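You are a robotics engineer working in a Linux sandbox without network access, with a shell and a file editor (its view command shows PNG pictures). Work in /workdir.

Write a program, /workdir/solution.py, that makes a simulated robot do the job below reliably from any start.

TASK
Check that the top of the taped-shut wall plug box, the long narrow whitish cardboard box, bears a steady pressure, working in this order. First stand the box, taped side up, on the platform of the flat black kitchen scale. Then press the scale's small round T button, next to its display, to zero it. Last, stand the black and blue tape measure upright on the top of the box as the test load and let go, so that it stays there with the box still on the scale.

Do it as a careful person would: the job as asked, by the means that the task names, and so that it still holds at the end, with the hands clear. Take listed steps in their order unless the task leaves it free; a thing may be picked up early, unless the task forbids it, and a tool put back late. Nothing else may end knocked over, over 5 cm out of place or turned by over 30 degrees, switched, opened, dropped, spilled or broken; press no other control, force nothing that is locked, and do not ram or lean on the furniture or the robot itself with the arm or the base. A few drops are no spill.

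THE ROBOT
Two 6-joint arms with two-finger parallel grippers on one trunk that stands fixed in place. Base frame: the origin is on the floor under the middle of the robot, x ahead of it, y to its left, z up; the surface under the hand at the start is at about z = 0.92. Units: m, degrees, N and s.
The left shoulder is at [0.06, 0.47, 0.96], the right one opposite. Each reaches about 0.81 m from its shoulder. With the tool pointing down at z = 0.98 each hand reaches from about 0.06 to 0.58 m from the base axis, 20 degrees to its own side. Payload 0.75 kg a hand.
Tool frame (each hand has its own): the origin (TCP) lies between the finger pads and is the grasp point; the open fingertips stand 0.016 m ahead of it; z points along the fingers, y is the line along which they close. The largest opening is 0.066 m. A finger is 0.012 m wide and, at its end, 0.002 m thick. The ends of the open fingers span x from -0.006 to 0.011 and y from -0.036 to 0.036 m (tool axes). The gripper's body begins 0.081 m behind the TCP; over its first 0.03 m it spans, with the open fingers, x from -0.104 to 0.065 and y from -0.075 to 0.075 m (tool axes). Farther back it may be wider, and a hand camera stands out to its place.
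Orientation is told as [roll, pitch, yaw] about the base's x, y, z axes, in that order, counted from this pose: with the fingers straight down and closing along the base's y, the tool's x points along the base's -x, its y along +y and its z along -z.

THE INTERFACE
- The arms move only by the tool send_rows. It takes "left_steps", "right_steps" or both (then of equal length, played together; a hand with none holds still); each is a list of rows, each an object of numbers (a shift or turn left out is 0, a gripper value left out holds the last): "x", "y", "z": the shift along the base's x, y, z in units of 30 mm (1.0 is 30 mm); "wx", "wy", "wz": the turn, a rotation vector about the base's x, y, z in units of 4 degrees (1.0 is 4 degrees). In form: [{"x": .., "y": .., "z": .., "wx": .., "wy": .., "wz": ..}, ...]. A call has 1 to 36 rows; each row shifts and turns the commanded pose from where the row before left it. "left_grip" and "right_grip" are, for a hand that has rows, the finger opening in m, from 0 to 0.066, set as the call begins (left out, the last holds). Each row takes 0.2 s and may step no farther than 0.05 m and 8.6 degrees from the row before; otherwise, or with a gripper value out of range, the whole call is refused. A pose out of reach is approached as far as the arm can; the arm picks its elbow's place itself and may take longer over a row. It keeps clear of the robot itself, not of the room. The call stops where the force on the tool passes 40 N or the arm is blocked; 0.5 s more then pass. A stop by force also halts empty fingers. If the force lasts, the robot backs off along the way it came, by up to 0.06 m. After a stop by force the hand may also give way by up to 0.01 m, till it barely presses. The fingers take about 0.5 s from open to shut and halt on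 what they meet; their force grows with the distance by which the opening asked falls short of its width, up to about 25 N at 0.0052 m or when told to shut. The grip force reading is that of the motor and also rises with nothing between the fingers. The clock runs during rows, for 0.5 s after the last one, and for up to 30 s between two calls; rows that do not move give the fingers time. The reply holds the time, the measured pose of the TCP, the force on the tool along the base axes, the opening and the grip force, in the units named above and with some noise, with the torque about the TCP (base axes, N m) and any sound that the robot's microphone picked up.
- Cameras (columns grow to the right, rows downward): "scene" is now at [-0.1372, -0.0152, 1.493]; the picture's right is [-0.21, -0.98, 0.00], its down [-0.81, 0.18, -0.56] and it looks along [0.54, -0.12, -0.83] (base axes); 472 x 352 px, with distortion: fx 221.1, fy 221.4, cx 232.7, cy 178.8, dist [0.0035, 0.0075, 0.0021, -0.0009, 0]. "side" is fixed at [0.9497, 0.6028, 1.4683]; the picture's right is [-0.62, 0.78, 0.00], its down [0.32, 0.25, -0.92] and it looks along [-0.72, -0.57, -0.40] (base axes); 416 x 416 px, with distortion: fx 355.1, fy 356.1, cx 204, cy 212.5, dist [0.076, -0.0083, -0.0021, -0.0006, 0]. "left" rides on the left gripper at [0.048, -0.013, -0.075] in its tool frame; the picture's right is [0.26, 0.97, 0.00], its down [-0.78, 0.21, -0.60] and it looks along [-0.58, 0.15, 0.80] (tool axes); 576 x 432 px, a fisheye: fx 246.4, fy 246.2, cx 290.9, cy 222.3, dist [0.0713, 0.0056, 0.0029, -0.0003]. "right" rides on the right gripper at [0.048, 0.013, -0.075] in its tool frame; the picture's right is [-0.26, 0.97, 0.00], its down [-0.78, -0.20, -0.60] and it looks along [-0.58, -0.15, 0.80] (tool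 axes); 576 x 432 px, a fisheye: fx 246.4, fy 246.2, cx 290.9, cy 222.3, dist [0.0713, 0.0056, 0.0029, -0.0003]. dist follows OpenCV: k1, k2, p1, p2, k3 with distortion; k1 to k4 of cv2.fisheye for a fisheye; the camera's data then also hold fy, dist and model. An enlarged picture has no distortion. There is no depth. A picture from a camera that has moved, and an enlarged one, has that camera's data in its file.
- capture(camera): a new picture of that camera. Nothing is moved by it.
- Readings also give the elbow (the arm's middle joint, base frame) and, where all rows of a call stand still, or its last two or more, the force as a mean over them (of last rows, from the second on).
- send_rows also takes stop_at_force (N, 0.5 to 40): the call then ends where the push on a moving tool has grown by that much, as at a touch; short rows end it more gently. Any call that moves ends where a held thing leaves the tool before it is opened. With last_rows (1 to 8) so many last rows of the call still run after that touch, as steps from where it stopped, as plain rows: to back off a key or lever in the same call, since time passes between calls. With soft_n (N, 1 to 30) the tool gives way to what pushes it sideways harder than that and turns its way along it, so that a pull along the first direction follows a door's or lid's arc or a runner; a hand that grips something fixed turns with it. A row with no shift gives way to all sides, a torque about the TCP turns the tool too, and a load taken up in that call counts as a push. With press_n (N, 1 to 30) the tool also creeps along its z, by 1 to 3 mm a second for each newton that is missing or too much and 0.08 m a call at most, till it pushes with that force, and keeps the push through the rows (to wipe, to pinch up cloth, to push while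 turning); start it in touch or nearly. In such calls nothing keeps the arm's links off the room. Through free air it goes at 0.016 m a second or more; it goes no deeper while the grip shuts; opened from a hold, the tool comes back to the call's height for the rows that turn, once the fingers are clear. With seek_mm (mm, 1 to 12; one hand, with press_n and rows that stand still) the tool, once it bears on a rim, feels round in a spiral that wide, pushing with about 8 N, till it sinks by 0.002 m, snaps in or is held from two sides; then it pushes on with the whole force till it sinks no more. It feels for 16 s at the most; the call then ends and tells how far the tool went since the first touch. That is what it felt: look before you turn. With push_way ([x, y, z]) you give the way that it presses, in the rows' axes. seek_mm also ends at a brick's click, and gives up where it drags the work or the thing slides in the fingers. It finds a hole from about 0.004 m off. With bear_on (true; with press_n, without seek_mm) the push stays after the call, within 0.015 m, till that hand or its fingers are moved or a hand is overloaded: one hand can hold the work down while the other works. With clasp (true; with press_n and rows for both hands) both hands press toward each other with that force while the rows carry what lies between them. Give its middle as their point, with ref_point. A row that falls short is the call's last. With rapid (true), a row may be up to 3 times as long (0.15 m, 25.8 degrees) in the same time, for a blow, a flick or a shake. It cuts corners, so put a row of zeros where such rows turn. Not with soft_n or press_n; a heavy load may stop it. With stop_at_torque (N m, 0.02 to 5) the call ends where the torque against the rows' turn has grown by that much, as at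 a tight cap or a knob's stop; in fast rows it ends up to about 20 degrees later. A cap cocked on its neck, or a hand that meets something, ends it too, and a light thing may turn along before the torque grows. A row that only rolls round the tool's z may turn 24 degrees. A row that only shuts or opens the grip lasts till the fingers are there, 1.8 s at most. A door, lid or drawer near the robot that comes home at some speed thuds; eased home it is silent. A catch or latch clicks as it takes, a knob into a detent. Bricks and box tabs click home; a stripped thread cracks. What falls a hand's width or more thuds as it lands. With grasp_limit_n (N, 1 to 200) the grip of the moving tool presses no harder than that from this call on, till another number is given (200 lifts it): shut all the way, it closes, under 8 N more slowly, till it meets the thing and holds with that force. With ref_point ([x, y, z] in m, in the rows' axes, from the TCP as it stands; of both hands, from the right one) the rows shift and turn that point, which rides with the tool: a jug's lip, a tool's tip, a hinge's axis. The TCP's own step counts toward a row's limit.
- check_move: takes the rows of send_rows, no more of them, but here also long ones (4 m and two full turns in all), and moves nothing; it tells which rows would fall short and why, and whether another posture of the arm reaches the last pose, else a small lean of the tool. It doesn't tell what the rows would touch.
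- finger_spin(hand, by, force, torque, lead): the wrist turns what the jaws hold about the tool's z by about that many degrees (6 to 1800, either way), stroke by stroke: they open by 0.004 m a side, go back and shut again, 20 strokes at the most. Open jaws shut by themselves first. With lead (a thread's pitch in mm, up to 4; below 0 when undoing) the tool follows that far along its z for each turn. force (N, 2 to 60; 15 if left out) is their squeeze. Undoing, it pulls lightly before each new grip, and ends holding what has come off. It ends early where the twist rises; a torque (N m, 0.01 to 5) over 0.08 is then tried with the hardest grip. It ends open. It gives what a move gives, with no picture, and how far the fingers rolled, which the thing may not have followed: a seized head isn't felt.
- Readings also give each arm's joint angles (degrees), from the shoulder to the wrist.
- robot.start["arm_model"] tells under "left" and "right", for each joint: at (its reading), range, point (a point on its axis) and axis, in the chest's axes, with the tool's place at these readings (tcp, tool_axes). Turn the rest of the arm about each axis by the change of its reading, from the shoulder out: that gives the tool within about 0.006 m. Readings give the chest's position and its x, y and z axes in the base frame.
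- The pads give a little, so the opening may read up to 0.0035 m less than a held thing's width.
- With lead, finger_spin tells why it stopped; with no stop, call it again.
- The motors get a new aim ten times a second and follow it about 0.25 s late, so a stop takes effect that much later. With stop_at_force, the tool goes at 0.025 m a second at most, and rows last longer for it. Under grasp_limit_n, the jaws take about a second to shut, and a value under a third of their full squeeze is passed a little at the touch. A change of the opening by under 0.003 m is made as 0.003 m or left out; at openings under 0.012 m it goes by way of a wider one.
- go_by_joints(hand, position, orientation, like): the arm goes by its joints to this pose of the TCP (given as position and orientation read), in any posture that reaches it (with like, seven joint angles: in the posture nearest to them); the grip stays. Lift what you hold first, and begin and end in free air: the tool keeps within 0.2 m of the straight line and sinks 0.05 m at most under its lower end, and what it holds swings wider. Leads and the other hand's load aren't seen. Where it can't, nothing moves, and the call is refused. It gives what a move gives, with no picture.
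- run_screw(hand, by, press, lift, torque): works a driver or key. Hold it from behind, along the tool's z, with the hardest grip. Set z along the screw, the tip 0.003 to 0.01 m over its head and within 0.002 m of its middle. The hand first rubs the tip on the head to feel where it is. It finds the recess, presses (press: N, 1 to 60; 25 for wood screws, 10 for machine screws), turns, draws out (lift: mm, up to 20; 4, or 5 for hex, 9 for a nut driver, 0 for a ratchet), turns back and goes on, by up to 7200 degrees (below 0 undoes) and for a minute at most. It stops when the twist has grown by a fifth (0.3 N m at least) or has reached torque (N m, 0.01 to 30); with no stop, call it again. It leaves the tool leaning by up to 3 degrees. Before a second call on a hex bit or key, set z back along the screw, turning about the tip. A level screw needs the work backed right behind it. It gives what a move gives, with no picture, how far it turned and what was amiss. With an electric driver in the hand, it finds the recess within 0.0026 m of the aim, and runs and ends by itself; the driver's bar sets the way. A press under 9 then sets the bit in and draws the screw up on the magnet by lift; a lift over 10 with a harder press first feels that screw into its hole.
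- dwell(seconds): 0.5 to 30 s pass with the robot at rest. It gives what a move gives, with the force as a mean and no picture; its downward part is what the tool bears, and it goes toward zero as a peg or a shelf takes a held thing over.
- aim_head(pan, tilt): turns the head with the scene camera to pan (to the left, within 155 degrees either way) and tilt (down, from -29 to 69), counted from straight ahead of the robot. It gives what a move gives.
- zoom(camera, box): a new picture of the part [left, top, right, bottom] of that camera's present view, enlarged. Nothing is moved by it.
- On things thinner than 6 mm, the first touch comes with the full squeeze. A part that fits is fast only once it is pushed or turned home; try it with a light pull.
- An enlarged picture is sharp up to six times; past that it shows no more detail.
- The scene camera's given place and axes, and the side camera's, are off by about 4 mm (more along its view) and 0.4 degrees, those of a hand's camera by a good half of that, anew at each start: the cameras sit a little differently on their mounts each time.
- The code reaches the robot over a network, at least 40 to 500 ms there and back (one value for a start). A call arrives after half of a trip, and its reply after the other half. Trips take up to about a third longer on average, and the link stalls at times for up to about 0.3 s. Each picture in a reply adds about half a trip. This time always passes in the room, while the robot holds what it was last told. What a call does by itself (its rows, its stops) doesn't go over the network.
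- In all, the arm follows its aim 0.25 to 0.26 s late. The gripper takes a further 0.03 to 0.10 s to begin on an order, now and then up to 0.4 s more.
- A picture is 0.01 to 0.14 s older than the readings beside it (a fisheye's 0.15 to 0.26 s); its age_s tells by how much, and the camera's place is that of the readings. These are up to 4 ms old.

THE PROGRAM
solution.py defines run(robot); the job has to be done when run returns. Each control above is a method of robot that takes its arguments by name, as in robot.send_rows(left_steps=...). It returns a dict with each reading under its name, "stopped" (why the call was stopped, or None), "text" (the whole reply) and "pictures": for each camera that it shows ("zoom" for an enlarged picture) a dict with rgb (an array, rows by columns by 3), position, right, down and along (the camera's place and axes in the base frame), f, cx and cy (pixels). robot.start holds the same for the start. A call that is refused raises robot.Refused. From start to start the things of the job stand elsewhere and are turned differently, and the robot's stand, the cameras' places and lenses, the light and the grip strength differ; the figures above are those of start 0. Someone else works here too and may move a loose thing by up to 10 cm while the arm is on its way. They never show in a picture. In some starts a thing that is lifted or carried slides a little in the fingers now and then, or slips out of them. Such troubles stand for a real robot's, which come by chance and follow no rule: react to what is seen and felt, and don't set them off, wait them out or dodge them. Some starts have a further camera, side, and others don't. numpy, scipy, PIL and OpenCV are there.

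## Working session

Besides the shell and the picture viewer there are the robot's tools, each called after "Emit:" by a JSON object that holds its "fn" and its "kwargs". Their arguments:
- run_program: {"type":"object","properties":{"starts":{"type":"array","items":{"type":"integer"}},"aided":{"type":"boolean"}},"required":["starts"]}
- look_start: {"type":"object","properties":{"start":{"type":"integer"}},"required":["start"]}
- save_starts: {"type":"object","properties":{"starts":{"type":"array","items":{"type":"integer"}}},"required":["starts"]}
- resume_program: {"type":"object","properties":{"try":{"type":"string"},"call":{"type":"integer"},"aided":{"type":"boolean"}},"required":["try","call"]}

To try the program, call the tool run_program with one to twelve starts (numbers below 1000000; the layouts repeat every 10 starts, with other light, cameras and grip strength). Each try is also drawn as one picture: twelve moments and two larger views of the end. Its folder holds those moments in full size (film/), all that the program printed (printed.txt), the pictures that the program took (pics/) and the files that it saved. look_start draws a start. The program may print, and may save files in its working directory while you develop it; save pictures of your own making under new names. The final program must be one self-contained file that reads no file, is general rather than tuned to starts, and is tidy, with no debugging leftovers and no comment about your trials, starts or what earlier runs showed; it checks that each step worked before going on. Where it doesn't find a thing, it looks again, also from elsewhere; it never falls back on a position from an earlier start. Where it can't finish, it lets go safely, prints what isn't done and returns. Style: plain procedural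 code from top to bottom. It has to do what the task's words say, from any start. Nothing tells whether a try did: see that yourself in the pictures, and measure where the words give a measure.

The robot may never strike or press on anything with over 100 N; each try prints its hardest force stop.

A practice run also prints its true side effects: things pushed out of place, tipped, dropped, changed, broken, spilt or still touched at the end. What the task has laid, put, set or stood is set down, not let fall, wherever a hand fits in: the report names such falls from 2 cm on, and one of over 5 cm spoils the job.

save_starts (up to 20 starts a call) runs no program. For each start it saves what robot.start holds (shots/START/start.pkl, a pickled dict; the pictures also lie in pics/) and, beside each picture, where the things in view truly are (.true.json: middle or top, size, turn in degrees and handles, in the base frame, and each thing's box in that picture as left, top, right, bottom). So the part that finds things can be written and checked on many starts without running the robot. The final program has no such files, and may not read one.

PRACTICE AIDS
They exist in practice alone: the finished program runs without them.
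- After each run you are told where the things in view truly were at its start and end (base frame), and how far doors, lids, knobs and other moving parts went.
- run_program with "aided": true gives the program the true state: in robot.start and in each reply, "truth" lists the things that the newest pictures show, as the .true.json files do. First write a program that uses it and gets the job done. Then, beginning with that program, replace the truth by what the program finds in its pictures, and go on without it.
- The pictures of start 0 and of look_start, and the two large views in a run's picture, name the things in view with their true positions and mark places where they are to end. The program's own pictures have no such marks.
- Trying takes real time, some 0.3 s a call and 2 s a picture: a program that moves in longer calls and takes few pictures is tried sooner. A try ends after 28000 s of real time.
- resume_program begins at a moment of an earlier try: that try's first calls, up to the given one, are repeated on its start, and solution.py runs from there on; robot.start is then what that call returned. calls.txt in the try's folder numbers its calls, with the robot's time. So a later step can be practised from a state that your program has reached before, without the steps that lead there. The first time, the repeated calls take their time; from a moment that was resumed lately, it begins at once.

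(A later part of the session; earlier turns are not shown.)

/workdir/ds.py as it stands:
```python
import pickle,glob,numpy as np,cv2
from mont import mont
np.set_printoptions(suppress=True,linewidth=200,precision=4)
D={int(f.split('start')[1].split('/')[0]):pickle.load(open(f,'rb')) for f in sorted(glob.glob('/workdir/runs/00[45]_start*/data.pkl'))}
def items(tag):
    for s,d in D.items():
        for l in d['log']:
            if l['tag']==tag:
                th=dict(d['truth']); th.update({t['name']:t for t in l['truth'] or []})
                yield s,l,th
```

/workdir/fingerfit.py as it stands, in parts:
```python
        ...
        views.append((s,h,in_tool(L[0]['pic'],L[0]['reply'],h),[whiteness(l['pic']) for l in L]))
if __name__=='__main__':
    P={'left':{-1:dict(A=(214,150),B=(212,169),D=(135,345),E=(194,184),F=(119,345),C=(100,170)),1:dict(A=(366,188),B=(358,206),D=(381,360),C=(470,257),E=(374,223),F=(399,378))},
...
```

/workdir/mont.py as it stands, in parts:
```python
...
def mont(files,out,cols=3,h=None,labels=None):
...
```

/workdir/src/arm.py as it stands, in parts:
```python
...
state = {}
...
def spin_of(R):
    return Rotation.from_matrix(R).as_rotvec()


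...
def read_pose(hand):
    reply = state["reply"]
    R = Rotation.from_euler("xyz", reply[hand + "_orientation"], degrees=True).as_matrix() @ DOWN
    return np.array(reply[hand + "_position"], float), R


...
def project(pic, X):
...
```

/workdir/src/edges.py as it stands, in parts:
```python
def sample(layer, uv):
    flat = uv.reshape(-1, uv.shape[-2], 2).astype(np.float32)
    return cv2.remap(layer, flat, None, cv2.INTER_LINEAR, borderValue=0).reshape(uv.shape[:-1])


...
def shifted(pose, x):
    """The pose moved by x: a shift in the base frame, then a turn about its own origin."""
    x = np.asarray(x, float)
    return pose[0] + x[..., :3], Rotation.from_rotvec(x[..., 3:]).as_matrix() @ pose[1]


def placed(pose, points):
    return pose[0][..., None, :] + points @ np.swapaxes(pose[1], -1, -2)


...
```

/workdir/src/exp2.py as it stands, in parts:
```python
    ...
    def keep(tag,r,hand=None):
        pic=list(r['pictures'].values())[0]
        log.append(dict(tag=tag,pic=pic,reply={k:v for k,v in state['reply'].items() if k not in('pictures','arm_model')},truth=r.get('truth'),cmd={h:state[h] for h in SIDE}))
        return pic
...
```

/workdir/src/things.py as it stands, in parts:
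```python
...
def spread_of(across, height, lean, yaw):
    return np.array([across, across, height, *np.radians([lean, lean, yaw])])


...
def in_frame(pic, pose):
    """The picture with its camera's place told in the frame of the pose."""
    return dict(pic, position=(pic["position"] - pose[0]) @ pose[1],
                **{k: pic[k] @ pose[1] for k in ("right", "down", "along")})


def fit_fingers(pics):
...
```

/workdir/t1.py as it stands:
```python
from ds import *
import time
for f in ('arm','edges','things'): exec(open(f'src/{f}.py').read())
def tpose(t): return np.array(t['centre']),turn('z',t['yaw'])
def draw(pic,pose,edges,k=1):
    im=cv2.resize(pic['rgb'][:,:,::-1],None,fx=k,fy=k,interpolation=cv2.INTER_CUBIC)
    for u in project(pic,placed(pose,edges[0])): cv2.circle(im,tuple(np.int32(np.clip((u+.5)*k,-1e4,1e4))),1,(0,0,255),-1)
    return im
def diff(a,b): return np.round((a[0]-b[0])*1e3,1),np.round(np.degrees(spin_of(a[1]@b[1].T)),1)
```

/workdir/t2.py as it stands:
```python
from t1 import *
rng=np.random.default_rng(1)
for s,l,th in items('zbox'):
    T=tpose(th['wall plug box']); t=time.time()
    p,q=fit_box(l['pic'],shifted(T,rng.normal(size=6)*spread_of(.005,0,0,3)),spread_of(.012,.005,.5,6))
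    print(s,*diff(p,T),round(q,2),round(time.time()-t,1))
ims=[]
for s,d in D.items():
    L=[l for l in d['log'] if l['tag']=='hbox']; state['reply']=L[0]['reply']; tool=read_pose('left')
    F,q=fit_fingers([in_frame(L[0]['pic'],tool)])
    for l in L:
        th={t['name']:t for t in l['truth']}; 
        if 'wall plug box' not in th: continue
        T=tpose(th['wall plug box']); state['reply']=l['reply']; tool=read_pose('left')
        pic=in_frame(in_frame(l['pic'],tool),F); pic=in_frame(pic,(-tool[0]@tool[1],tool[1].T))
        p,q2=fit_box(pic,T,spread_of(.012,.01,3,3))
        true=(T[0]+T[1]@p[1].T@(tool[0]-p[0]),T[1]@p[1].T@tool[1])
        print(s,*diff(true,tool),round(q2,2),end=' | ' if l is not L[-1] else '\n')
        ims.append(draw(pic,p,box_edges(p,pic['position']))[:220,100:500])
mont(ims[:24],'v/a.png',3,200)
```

View /workdir/v/a.png

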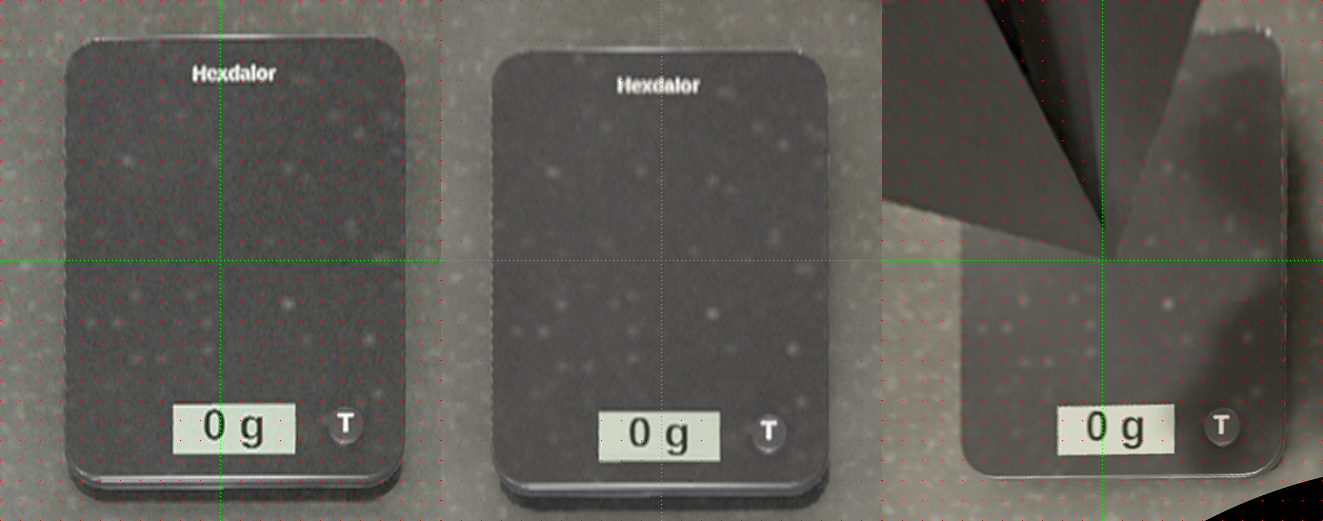

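```bash
cd /workdir; cat >> t2.py <<'E'
mont([ims[i] for i in (1,6,13,14,24,25,26,15,29)],'v/a.png',3,300)
E
python3 t2.py >/dev/null
```

```text
(no output)
```

View /workdir/v/a.png

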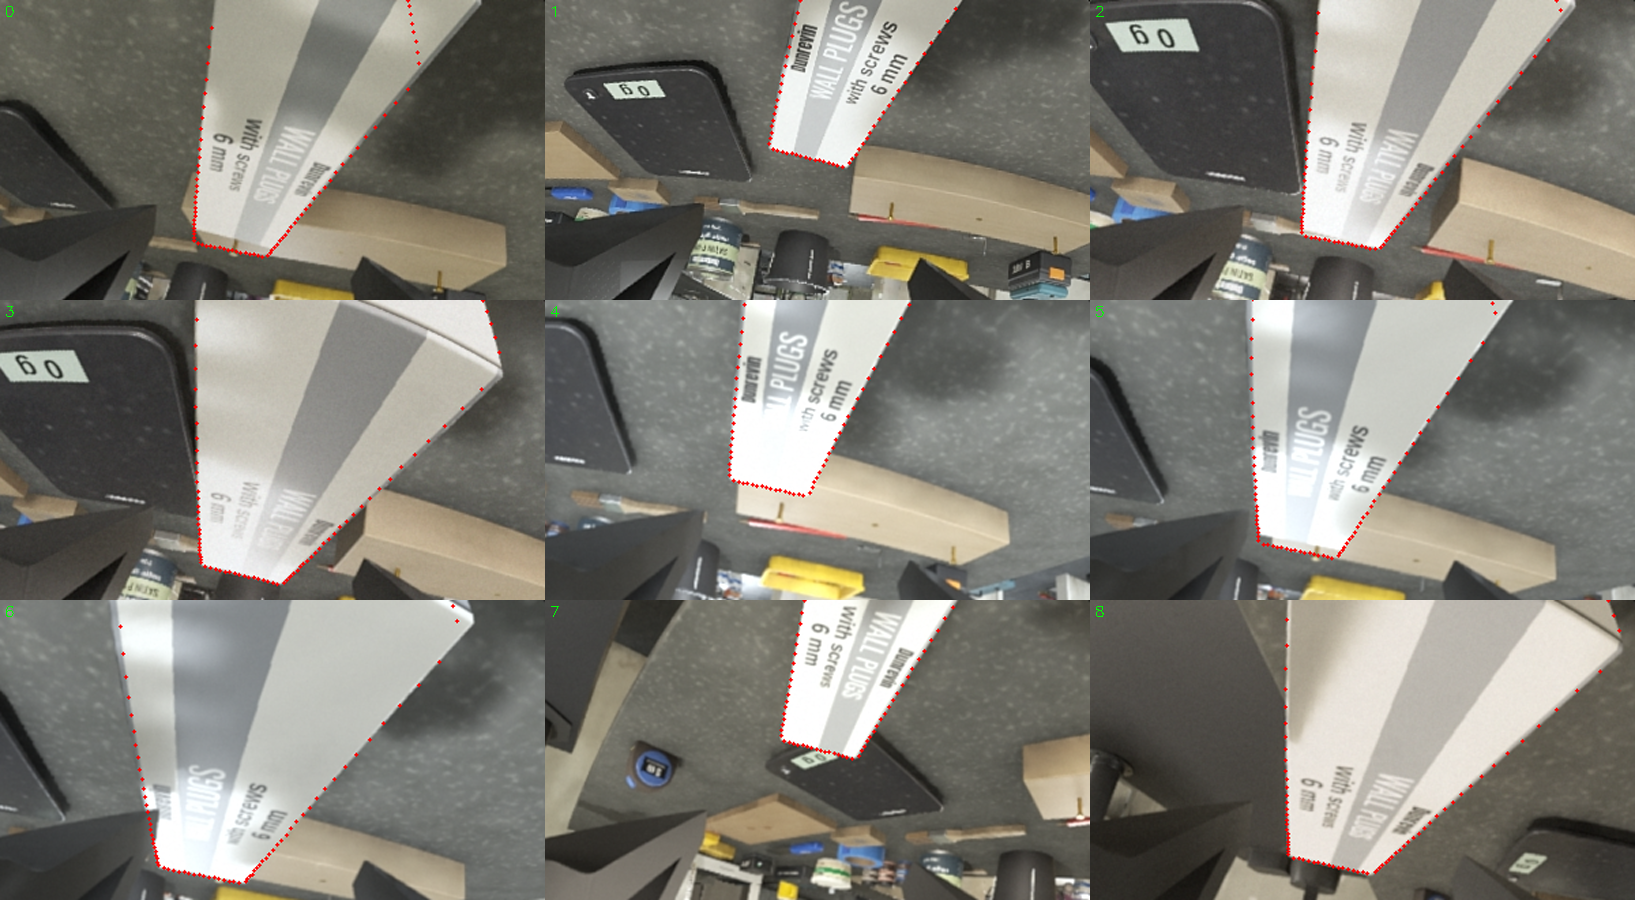

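```bash
cd /workdir; python3 - <<'E'
from t1 import *
ims=[]
for s0,sg in ((18,-1),(1,1),(17,-1)):
  for s,l,th in items('ztape'):
    if s!=s0: continue
    Z=[x for x in D[s]['log'] if x['tag']=='zbox'][0]
    T=tpose(th['tape measure'])
    g=np.mgrid[0.045:-0.045:451j,-0.05:0.05:501j]; X=np.stack([g[1],0*g[0]+sg*0.0145,g[0]],-1)
    im=cv2.remap(l['pic']['rgb'][:,:,::-1],project(l['pic'],placed(T,X.reshape(-1,3)).reshape(X.shape)).astype(np.float32),None,cv2.INTER_CUBIC)
    im=np.uint8(255*(im/255)**0.6); im[::25,::25]=(0,0,255); im[225,::5]=(0,255,0); im[::5,250]=(0,255,0)
    ims.append(im)
cv2.imwrite('v/a.png',np.hstack(ims))
E
```

```text
(no output)
```

View /workdir/v/a.png

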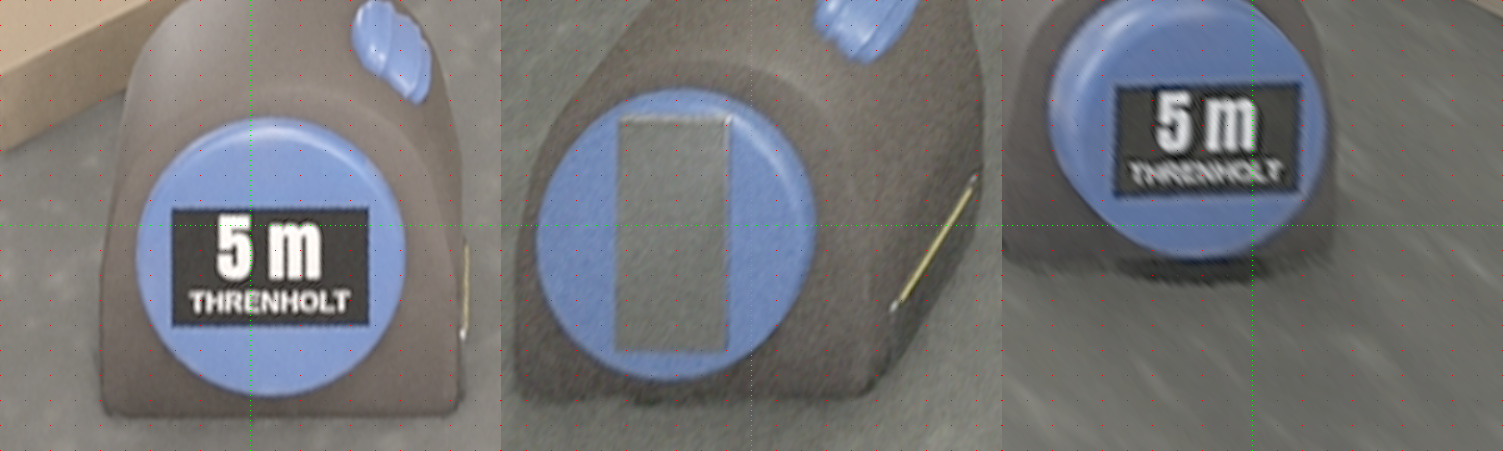

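```bash
cd /workdir; cat > src/tape.py <<'E'


def blueness(pic):
    rgb = cv2.GaussianBlur(pic["rgb"].astype(np.float32), (0, 0), 0.7) + 12
    blue = np.log(rgb[..., 2] / rgb[..., 0])
    return np.clip((blue - np.median(blue) - 0.2) / 0.25, 0, 1)


def slab(outline, low, high):
    return np.array([[x, y, z] for x, z in outline for y in (low, high)])


def oval(x, z, long, short, lean=0.0, count=28):
    a = np.linspace(0, 2 * np.pi, count, endpoint=False)
    c, s = np.cos(np.radians(lean)), np.sin(np.radians(lean))
    return np.c_[long * np.cos(a), short * np.sin(a)] @ [[c, s], [-s, c]] + [x, z]


def oblong(x, z, long, short):
    return [[x + a * long, z + b * short] for a in (-1, 1) for b in (-1, 1)]


def tape_parts(P):
    x0,z0,rb,yb,rd,yd,bx,bz,bl,bs,by,ba,yc=P
    return {
        "body": slab(np.r_[oval(x0, z0, rb, rb), [[-0.0355, -0.0335], [0.0355, -0.0335], [0.0345, -0.01]]], -yb, yb),
        "label disc": np.r_[slab(oval(x0, z0, rd, rd), -yb, -(yb+yd)/2), slab(oval(x0, z0, rd-0.0015, rd-0.0015), -yd, -yd)],
        "clip disc": np.r_[slab(oval(x0, z0, rd, rd), yb, (yb+yd)/2), slab(oval(x0, z0, rd-0.0015, rd-0.0015), yd, yd)],
        "label": slab(oblong(x0, z0, 0.0195, 0.0115), -yd, -yd),
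        "clip": slab(oblong(x0, z0, 0.011, 0.0235), yd, yc),
        "lock": np.r_[slab(oval(bx, bz, bl, bs, ba*1000, 12), -by*.5, by*.5), slab(oval(bx, bz, bl*.6, bs*.6, ba*1000, 12), -by, by)]}
TP=np.array([-0.002,-0.001,0.0325,0.013,0.0268,0.0155,0.019,0.026,0.009,0.004,0.007,-0.040,0.0165])
TAPE_PARTS=tape_parts(TP)

def draw_tape(pic, pose, corner, size, shrink):
    """The blue that the tape measure shows in this pose, painted from back to front."""
    eye = (pic["position"] - pose[0]) @ pose[1]
    back, front = (["clip disc", "clip"], ["label disc", "label"])[::1 if eye[1] < 0 else -1]
    lock = TAPE_PARTS["lock"].mean(axis=0)
    order = back[::-1] + (["body", "lock"] if (eye - lock) @ lock > 0 else ["lock", "body"]) + front
    canvas = np.zeros((size * 3, size * 3), np.uint8)
    for name in order:
        uv = ((project(pic, placed(pose, TAPE_PARTS[name])) - corner) / shrink * 3 + 1) * 16
        hull = cv2.convexHull(np.clip(uv, -1e5, 1e5).astype(np.int32))
        cv2.fillConvexPoly(canvas, hull, 255 if name.endswith(("disc", "lock")) else 0, cv2.LINE_8, 4)
    return cv2.resize(canvas, (size, size), interpolation=cv2.INTER_AREA).astype(np.float32) / 255


def tape_window(pic, pose, size):
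    blue = blueness(pic)
    half = 0.075 * pic["f"] / np.linalg.norm(pose[0] - pic["position"])
    shrink, corner = 2 * half / size, project(pic, pose[0]) - half
    grid = np.stack(np.meshgrid(np.arange(size), np.arange(size)), axis=-1) * shrink + corner
    return sample(cv2.GaussianBlur(blue, (0, 0), 0.3 * shrink), grid), sample(np.ones_like(blue), grid), corner, shrink


def fit_tape(pic, starts, spread, blurs=(8, 4, 2, 1), size=120):
    seen, valid, corner, shrink = tape_window(pic, starts[0], size)
    probe = spread_of(0.0006, 0.0006, 1.2, 1.2)
    fits = [(0, pose, np.zeros(6)) for pose in starts]
    for blur in blurs:
        def misfit(pose, x):
            gap = draw_tape(pic, shifted(pose, x), corner, size, shrink) * valid - seen
            return np.r_[cv2.GaussianBlur(gap, (0, 0), blur)[::2, ::2].ravel() * blur, 0.5 * x / spread]

        for k, (_, pose, x) in enumerate(fits):
            r = misfit(pose, x)
            for _ in range(6):
                J = np.array([misfit(pose, x + d) - misfit(pose, x - d) for d in np.diag(probe)]).T / 2
                step = np.linalg.lstsq(J, -r, rcond=None)[0] * probe
                tries = [(misfit(pose, x + a * step), x + a * step) for a in (2, 1, 0.4)]
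                r2, x2 = min(tries, key=lambda t: t[0] @ t[0])
                if r2 @ r2 > 0.995 * (r @ r):
                    break
                r, x = r2, x2
            fits[k] = (r @ r, pose, x)
        fits = sorted(fits, key=lambda fit: fit[0])[:max(1, len(fits) // 2)]
    pose = shifted(*fits[0][1:])
    drawn = draw_tape(pic, pose, corner, size, shrink) * valid
    drawn, seen = cv2.GaussianBlur(drawn, (0, 0), 1), cv2.GaussianBlur(seen, (0, 0), 1)
    return pose, float((drawn * seen).sum() / np.sqrt(np.square(drawn).sum() * np.square(seen).sum() + 1e-6))
E
sed -i "s/for f in ('arm','edges','things')/for f in ('arm','edges','things','tape')/" t1.py
cat > t3.py <<'E'
from t1 import *
import t1
V=[]
for s,d in D.items():
    l=[l for l in d['log'] if l['tag']=='ztape'][0]; T=tpose(d['truth']['tape measure'])
    V.append([s,l['pic'],T,spread_of(.008,.005,.5,.7),None])
    L=[l for l in d['log'] if l['tag']=='htape']; state['reply']=L[0]['reply']; tool=read_pose('right')
    F,q=fit_fingers([in_frame(L[0]['pic'],tool)])
    for l in L:
        state['reply']=l['reply']; tool=read_pose('right')
        pic=in_frame(in_frame(l['pic'],tool),F); pic=in_frame(pic,(-tool[0]@tool[1],tool[1].T))
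        V.append([s,pic,T,spread_of(.012,.01,3,3),None])
def show(out):
    ims=[]
    for s,pic,T,sp,p in V:
        seen,valid,corner,shrink=tape_window(pic,p,120); dr=draw_tape(pic,p,corner,120,shrink)
        grid=np.stack(np.meshgrid(np.arange(120),np.arange(120)),axis=-1)*shrink+corner
        im=cv2.remap(pic['rgb'][:,:,::-1],grid.astype(np.float32),None,1)
        ims.append(np.hstack([im,np.uint8(255*np.dstack([seen,dr,dr]))]))
    mont(ims,out,8,110)
if __name__=='__main__':
    P=TP.copy()
    for it in range(3):
        t=time.time()
        for v in V:
            v[4],q=fit_tape(v[1],[v[2]],v[3]); 
            if it==2: print(v[0],*diff(v[4],v[2]),round(q,2),end=' | ' if v is not V[-1] and V[[id(a) for a in V].index(id(v))+1][0]==v[0] else '\n')
        if it==2: break
        W=[tape_window(v[1],v[4],120) for v in V]
        def res(P,k,x):
            t1.TAPE_PARTS=tape_parts(P); v=V[k]; seen,valid,corner,shrink=W[k]
            return cv2.GaussianBlur(draw_tape(v[1],shifted(v[4],x),corner,120,shrink)*valid-seen,(0,0),1.2)[::2,::2].ravel()
        probe=spread_of(0.0006,0.0006,1.2,1.2)
        for j in range(4):
            H=np.eye(len(P))*3; g=np.zeros(len(P)); st=np.full(len(P),0.0004); st[11]=0.004; keep=[]
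            for k,v in enumerate(V):
                r=res(P,k,np.zeros(6)); A=np.array([res(P+d,k,np.zeros(6))-res(P-d,k,np.zeros(6)) for d in np.diag(st)]).T/2
                B=np.array([res(P,k,d)-res(P,k,-d) for d in np.diag(probe)]).T/2
                x=np.r_[v[4][0]-v[2][0],spin_of(v[4][1]@v[2][1].T)]
                B=np.vstack([B,np.diag(probe/v[3])]); r=np.r_[r,x/v[3]]; A=np.vstack([A,np.zeros((6,len(P)))])
                Bi=np.linalg.pinv(B); A2=A-B@(Bi@A); H+=A2.T@A2; g+=A2.T@r; keep.append((Bi@r,Bi@A))
            H[0,0]+=1e5;H[1,1]+=1e5
            d=-np.linalg.solve(H,g); P=P+d*st
            for v,(a,b) in zip(V,keep): v[4]=shifted(v[4],-(a+b@d)*probe)
        t1.TAPE_PARTS=tape_parts(P); print(np.round(P,4).tolist(),time.time()-t)
    show('v/a.png')
E
python3 t3.py
```

```text
[-0.002, -0.001, 0.0331, 0.015, 0.0269, 0.0174, 0.02, 0.0265, 0.0089, 0.0034, 0.0069, -0.0382, 0.0169] 12.343679428100586
[-0.002, -0.001, 0.0331, 0.0158, 0.0269, 0.0187, 0.0205, 0.0265, 0.0091, 0.0032, 0.007, -0.038, 0.0181] 9.484116554260254
1 [-1.5 -8.1  6.1] [-0.7  0.5  0.2] 0.97 | 1 [-7.8 -9.4 -3.4] [-2.2  3.7  1.4] 0.9 | 1 [-8.1 -3.9 -4.3] [-4.7  3.1  2.5] 0.83 | 1 [-8.5 -0.  -4.4] [-2.9  3.9  3.1] 0.83
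6 [-1.1  0.8  3.2] [-0.1  0.  -0.8] 0.94 | 6 [ -2.8 -14.6   5.7] [-4.6  2.2 -2.9] 0.94 | 6 [-24.2  -5.9  30.7] [-7.3 -4.3 -0.2] 0.48 | 6 [-0.7 -9.9 13. ] [-6.6 -3.9 -2.5] 0.56
10 [1.9 2.1 4.5] [ 0.1  0.1 -0.5] 0.96 | 10 [-9.6 -0.6  0.4] [ 2.5 -0.2 -0.5] 0.93 | 10 [-33.8  -8.2  29.4] [ 6.7 -6.9 -2.8] 0.55 | 10 [-4.4 -1.9 -0.8] [3.  3.1 0.5] 0.58
12 [-0.6  1.   1. ] [ 0.2  0.1 -0.3] 0.97 | 12 [ 1.3 -5.2  5.5] [-1.8 -1.   0.7] 0.95 | 12 [ 1.  -1.   3.2] [-1.5 -0.1  1.5] 0.94 | 12 [2.5 0.7 2.3] [-1.3 -0.   1.9] 0.87
13 [-5.9 -2.8  7. ] [ 0.4 -0.3  0.4] 0.97 | 13 [ 0.6 -9.4  4.7] [-0.1  0.2  0.2] 0.94 | 13 [ 3.9 -8.3  4.2] [1.3 1.5 0.4] 0.72 | 13 [ 5.1 -8.3  3.2] [0.7 1.9 0.3] 0.8
14 [-3.9 -6.9  7.1] [-0.1 -0.4 -0.3] 0.98 | 14 [-6.4  4.2  6.2] [ 3.  -0.6  0.3] 0.94 | 14 [-4.1  3.   4.4] [ 3.7 -2.   1. ] 0.71 | 14 [-1.6  4.   4. ] [ 3.9 -2.5  2.2] 0.79
15 [ 4.4  3.7 -3.4] [-0.2 -0.2 -0.2] 0.97 | 15 [  3.5 -22.    0.1] [-3.7  0.7 -2.1] 0.96 | 15 [  8.3 -19.7   0.5] [-3.1  0.4 -2.8] 0.66 | 15 [  6.6 -17.3   2. ] [-3.4 -0.4 -3.1] 0.78
17 [7.7 3.7 9.8] [ 0.2 -0.4  0.5] 0.97 | 17 [15.   9.4 28.4] [ 2.8 -2.8  0.3] 0.81 | 17 [ 4.  -4.8 -1.4] [ 2.6 -1.   1.3] 0.07 | 17 [16.1 -7.7 12.7] [ 0.7  5.1 -6.1] 0.51
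18 [-6.6 -4.  -0.4] [ 0.2 -0.3 -0.2] 0.99 | 18 [-1.5  0.7  3.6] [3.4 0.1 0.8] 0.98 | 18 [-1.   0.5  3.1] [2.8 0.2 1.7] 0.95 | 18 [-2.4 -1.2  4.5] [ 3.3 -0.3  2.1] 0.96
19 [1.1 5.3 2.1] [ 0.4 -0.3  0.4] 0.98 | 19 [ -9.2 -15.5   0.1] [-3.1  3.2  0.5] 0.95 | 19 [ -5.  -12.4   1.2] [-1.   6.5 -2.1] 0.9 | 19 [ -2.7 -13.6   0.4] [-3.1  5.2 -2.5] 0.92
```

View /workdir/v/a.png

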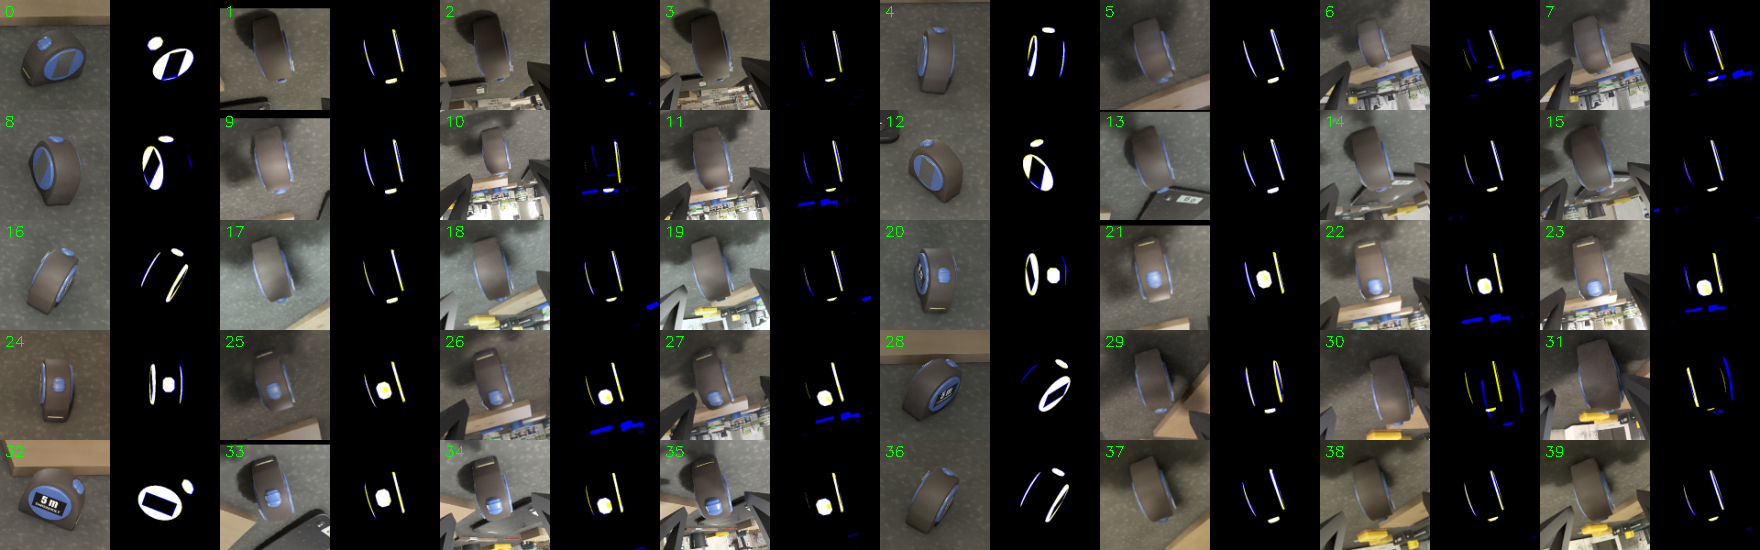

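```bash
cd /workdir; python3 - <<'E'
s=open('src/tape.py').read()
s=s.replace("TP=np.array([-0.002,-0.001,0.0325,0.013,0.0268,0.0155,0.019,0.026,0.009,0.004,0.007,-0.040,0.0165])","TP=np.array([-0.002,-0.001,0.033,0.016,0.0269,0.019,0.0205,0.0265,0.009,0.0033,0.007,-0.038,0.0200])")
s=s.replace('slab(oblong(x0, z0, 0.011, 0.0235), yd, yc)','slab(oblong(x0, z0, 0.011, 0.0235), yc, yc+0.0008)')
a=s.index('def fit_tape')
s=s[:a]+'''def slid_onto_blue(pic, pose, window, reach):
    """The pose shifted across the view to where its blue pattern matches best."""
    seen, valid, corner, shrink = window
    drawn = cv2.GaussianBlur(draw_tape(pic, pose, corner, len(seen), shrink), (0, 0), 1.5)
    n = int(reach * len(seen) / 0.15)
    match = cv2.matchTemplate(np.pad(seen, n), drawn, cv2.TM_CCORR)
    v, u = np.unravel_index(match.argmax(), match.shape)
    slope = (project(pic, pose[0] + 0.001 * np.eye(3)) - project(pic, pose[0])).T / 0.001
    return np.r_[np.linalg.pinv(slope) @ np.array([u - n, v - n]) * shrink, 0, 0, 0]


def fit_tape(pic, starts, spread, size=120):
    """The pose near one of the starts that best explains the blue in the picture, and how well it does."""
    window = seen, valid, corner, shrink = tape_window(pic, starts[0], size)
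    probe = spread_of(0.0006, 0.0006, 1.2, 1.2)
    fits = [(0, pose, slid_onto_blue(pic, pose, window, 3 * spread[0] + 0.004)) for pose in starts]
    for blur in (3, 1.8, 1):
        def misfit(pose, x):
            gap = draw_tape(pic, shifted(pose, x), corner, size, shrink) * valid - seen
            return np.r_[cv2.GaussianBlur(gap, (0, 0), blur)[::2, ::2].ravel() * blur, 0.7 * x / spread]

        for k, (_, pose, x) in enumerate(fits):
            r = misfit(pose, x)
            for _ in range(7):
                J = np.array([misfit(pose, x + d) - misfit(pose, x - d) for d in np.diag(probe)]).T / 2
                step = np.linalg.lstsq(J, -r, rcond=None)[0] * probe
                r2, x2 = min(((misfit(pose, x + a * step), x + a * step) for a in (2, 1, 0.4)), key=lambda t: t[0] @ t[0])
                if r2 @ r2 > r @ r - 0.05:
                    break
                r, x = r2, x2
            fits[k] = (r @ r, pose, x)
        fits = sorted(fits, key=lambda fit: fit[0])[:max(1, len(fits) // 3)]
    pose = shifted(*fits[0][1:])
    drawn = cv2.GaussianBlur(draw_tape(pic, pose, corner, size, shrink) * valid, (0, 0), 1)
    outline = cv2.convexHull(((project(pic, placed(pose, TAPE_PARTS["body"] * [1.1, 1.5, 1.1])) - corner) / shrink).astype(np.int32))
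    seen = cv2.GaussianBlur(seen * cv2.fillConvexPoly(np.zeros_like(seen), outline, 1), (0, 0), 1)
    return pose, float((drawn * seen).sum() / np.sqrt(np.square(drawn).sum() * np.square(seen).sum() + 1e-6))
'''
open('src/tape.py','w').write(s)
s=open('t3.py').read()
s=s.replace("range(3):\n        t=","range(4):\n        t=").replace("it==2","it==3").replace("H[0,0]+=1e5;H[1,1]+=1e5","H[0,0]+=1e5;H[1,1]+=1e5;H[3,3]+=1e5")
open('t3.py','w').write(s)
E
python3 t3.py
```

```text
[-0.002, -0.001, 0.0331, 0.016, 0.0266, 0.0192, 0.0209, 0.0261, 0.0093, 0.003, 0.0071, -0.0367, 0.0191] 12.284118413925171
[-0.002, -0.001, 0.0331, 0.016, 0.0267, 0.0193, 0.0211, 0.026, 0.0095, 0.0029, 0.0072, -0.036, 0.0188] 10.239696741104126
[-0.002, -0.001, 0.0329, 0.016, 0.0267, 0.0192, 0.0213, 0.0259, 0.0095, 0.0028, 0.0072, -0.0351, 0.0186] 8.019609689712524
1 [ 0.4 -8.9  4.7] [-0.3  0.3  0.1] 0.97 | 1 [-8.2 -7.8 -4.4] [-2.1  3.5  1.3] 0.88 | 1 [-8.1 -3.9 -3.9] [-1.9  3.1  2.4] 0.9 | 1 [-8.  -0.6 -3.8] [-2.1  3.1  3. ] 0.85
6 [0.3 0.1 1.8] [-0.1  0.  -0.6] 0.94 | 6 [  2.1 -15.4   2.3] [-2.7 -0.1 -0.9] 0.91 | 6 [  5.3 -13.7   1.5] [-2.5  2.2 -1.7] 0.91 | 6 [  0.  -10.4  13.2] [-5.  -3.  -1.7] 0.7
10 [1.8 1.9 4.8] [ 0.2 -0.  -0.4] 0.96 | 10 [-7.3 -0.6 -1. ] [ 2.4  0.4 -0.3] 0.91 | 10 [-5.  -2.6 -1.5] [2.8 0.4 0.3] 0.93 | 10 [-3.3 -1.9 -1. ] [2.5 1.9 0.2] 0.89
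12 [ 1.6  0.1 -1.3] [ 0.1  0.  -0.3] 0.97 | 12 [ 4.2 -2.8  2.7] [ 0.2 -0.8  2. ] 0.92 | 12 [2.3 0.  3.1] [-0.7 -0.4  2.1] 0.95 | 12 [ 1.4 -0.2  3.1] [-0.8 -0.8  1.9] 0.95
13 [-0.9 -5.5  1. ] [ 0.2 -0.1  0.3] 0.95 | 13 [  1.9 -10.7   3.7] [-0.   0.2  0.5] 0.91 | 13 [ 3.5 -7.9  4.8] [ 0.3 -0.1  1. ] 0.92 | 13 [ 4.8 -8.1  3.6] [-0.4  0.6  0.5] 0.93
14 [ 1.9 -9.8  0.8] [-0.1 -0.  -0. ] 0.98 | 14 [-1.9  3.7  2.5] [2.8 0.3 0.5] 0.95 | 14 [-1.1  2.6  3.5] [ 3.3 -1.   1.1] 0.95 | 14 [-0.8  3.6  4.2] [ 3.5 -1.5  2. ] 0.94
15 [1.  4.3 1.8] [-0.2 -0.  -0.3] 0.99 | 15 [  5.3 -22.4  -0.9] [-3.4  1.4 -1.7] 0.96 | 15 [  9.3 -19.8   0.6] [-2.8  0.9 -2.5] 0.95 | 15 [  8.3 -17.7   1.7] [-3.4  0.5 -2.7] 0.97
17 [14.3  0.6  3.8] [ 0.1 -0.2  0.4] 0.97 | 17 [15.5  2.1 25. ] [-3.   1.6 -2.1] 0.85 | 17 [16.  14.  23.9] [ 2.2 -4.2  7.2] 0.87 | 17 [15.6 12.9 19.8] [ 1.8 -3.9  9.8] 0.75
18 [-4.3 -5.1 -2.3] [-0.  -0.   0.1] 0.99 | 18 [0.1 2.8 1.2] [1.9 0.9 1. ] 0.97 | 18 [0.5 2.1 2.2] [1.5 0.9 1.8] 0.94 | 18 [-1.   0.5  4.2] [2.7 0.1 2. ] 0.96
19 [1.9 5.2 1.3] [ 0.4 -0.4  0.5] 0.97 | 19 [ -8.7 -16.   -0.4] [-2.7  2.9  0.9] 0.93 | 19 [ -2.7 -14.1   0.2] [-1.3  3.8  0.4] 0.92 | 19 [ -0.7 -14.7  -0.3] [-2.6  2.5  0.6] 0.94
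```

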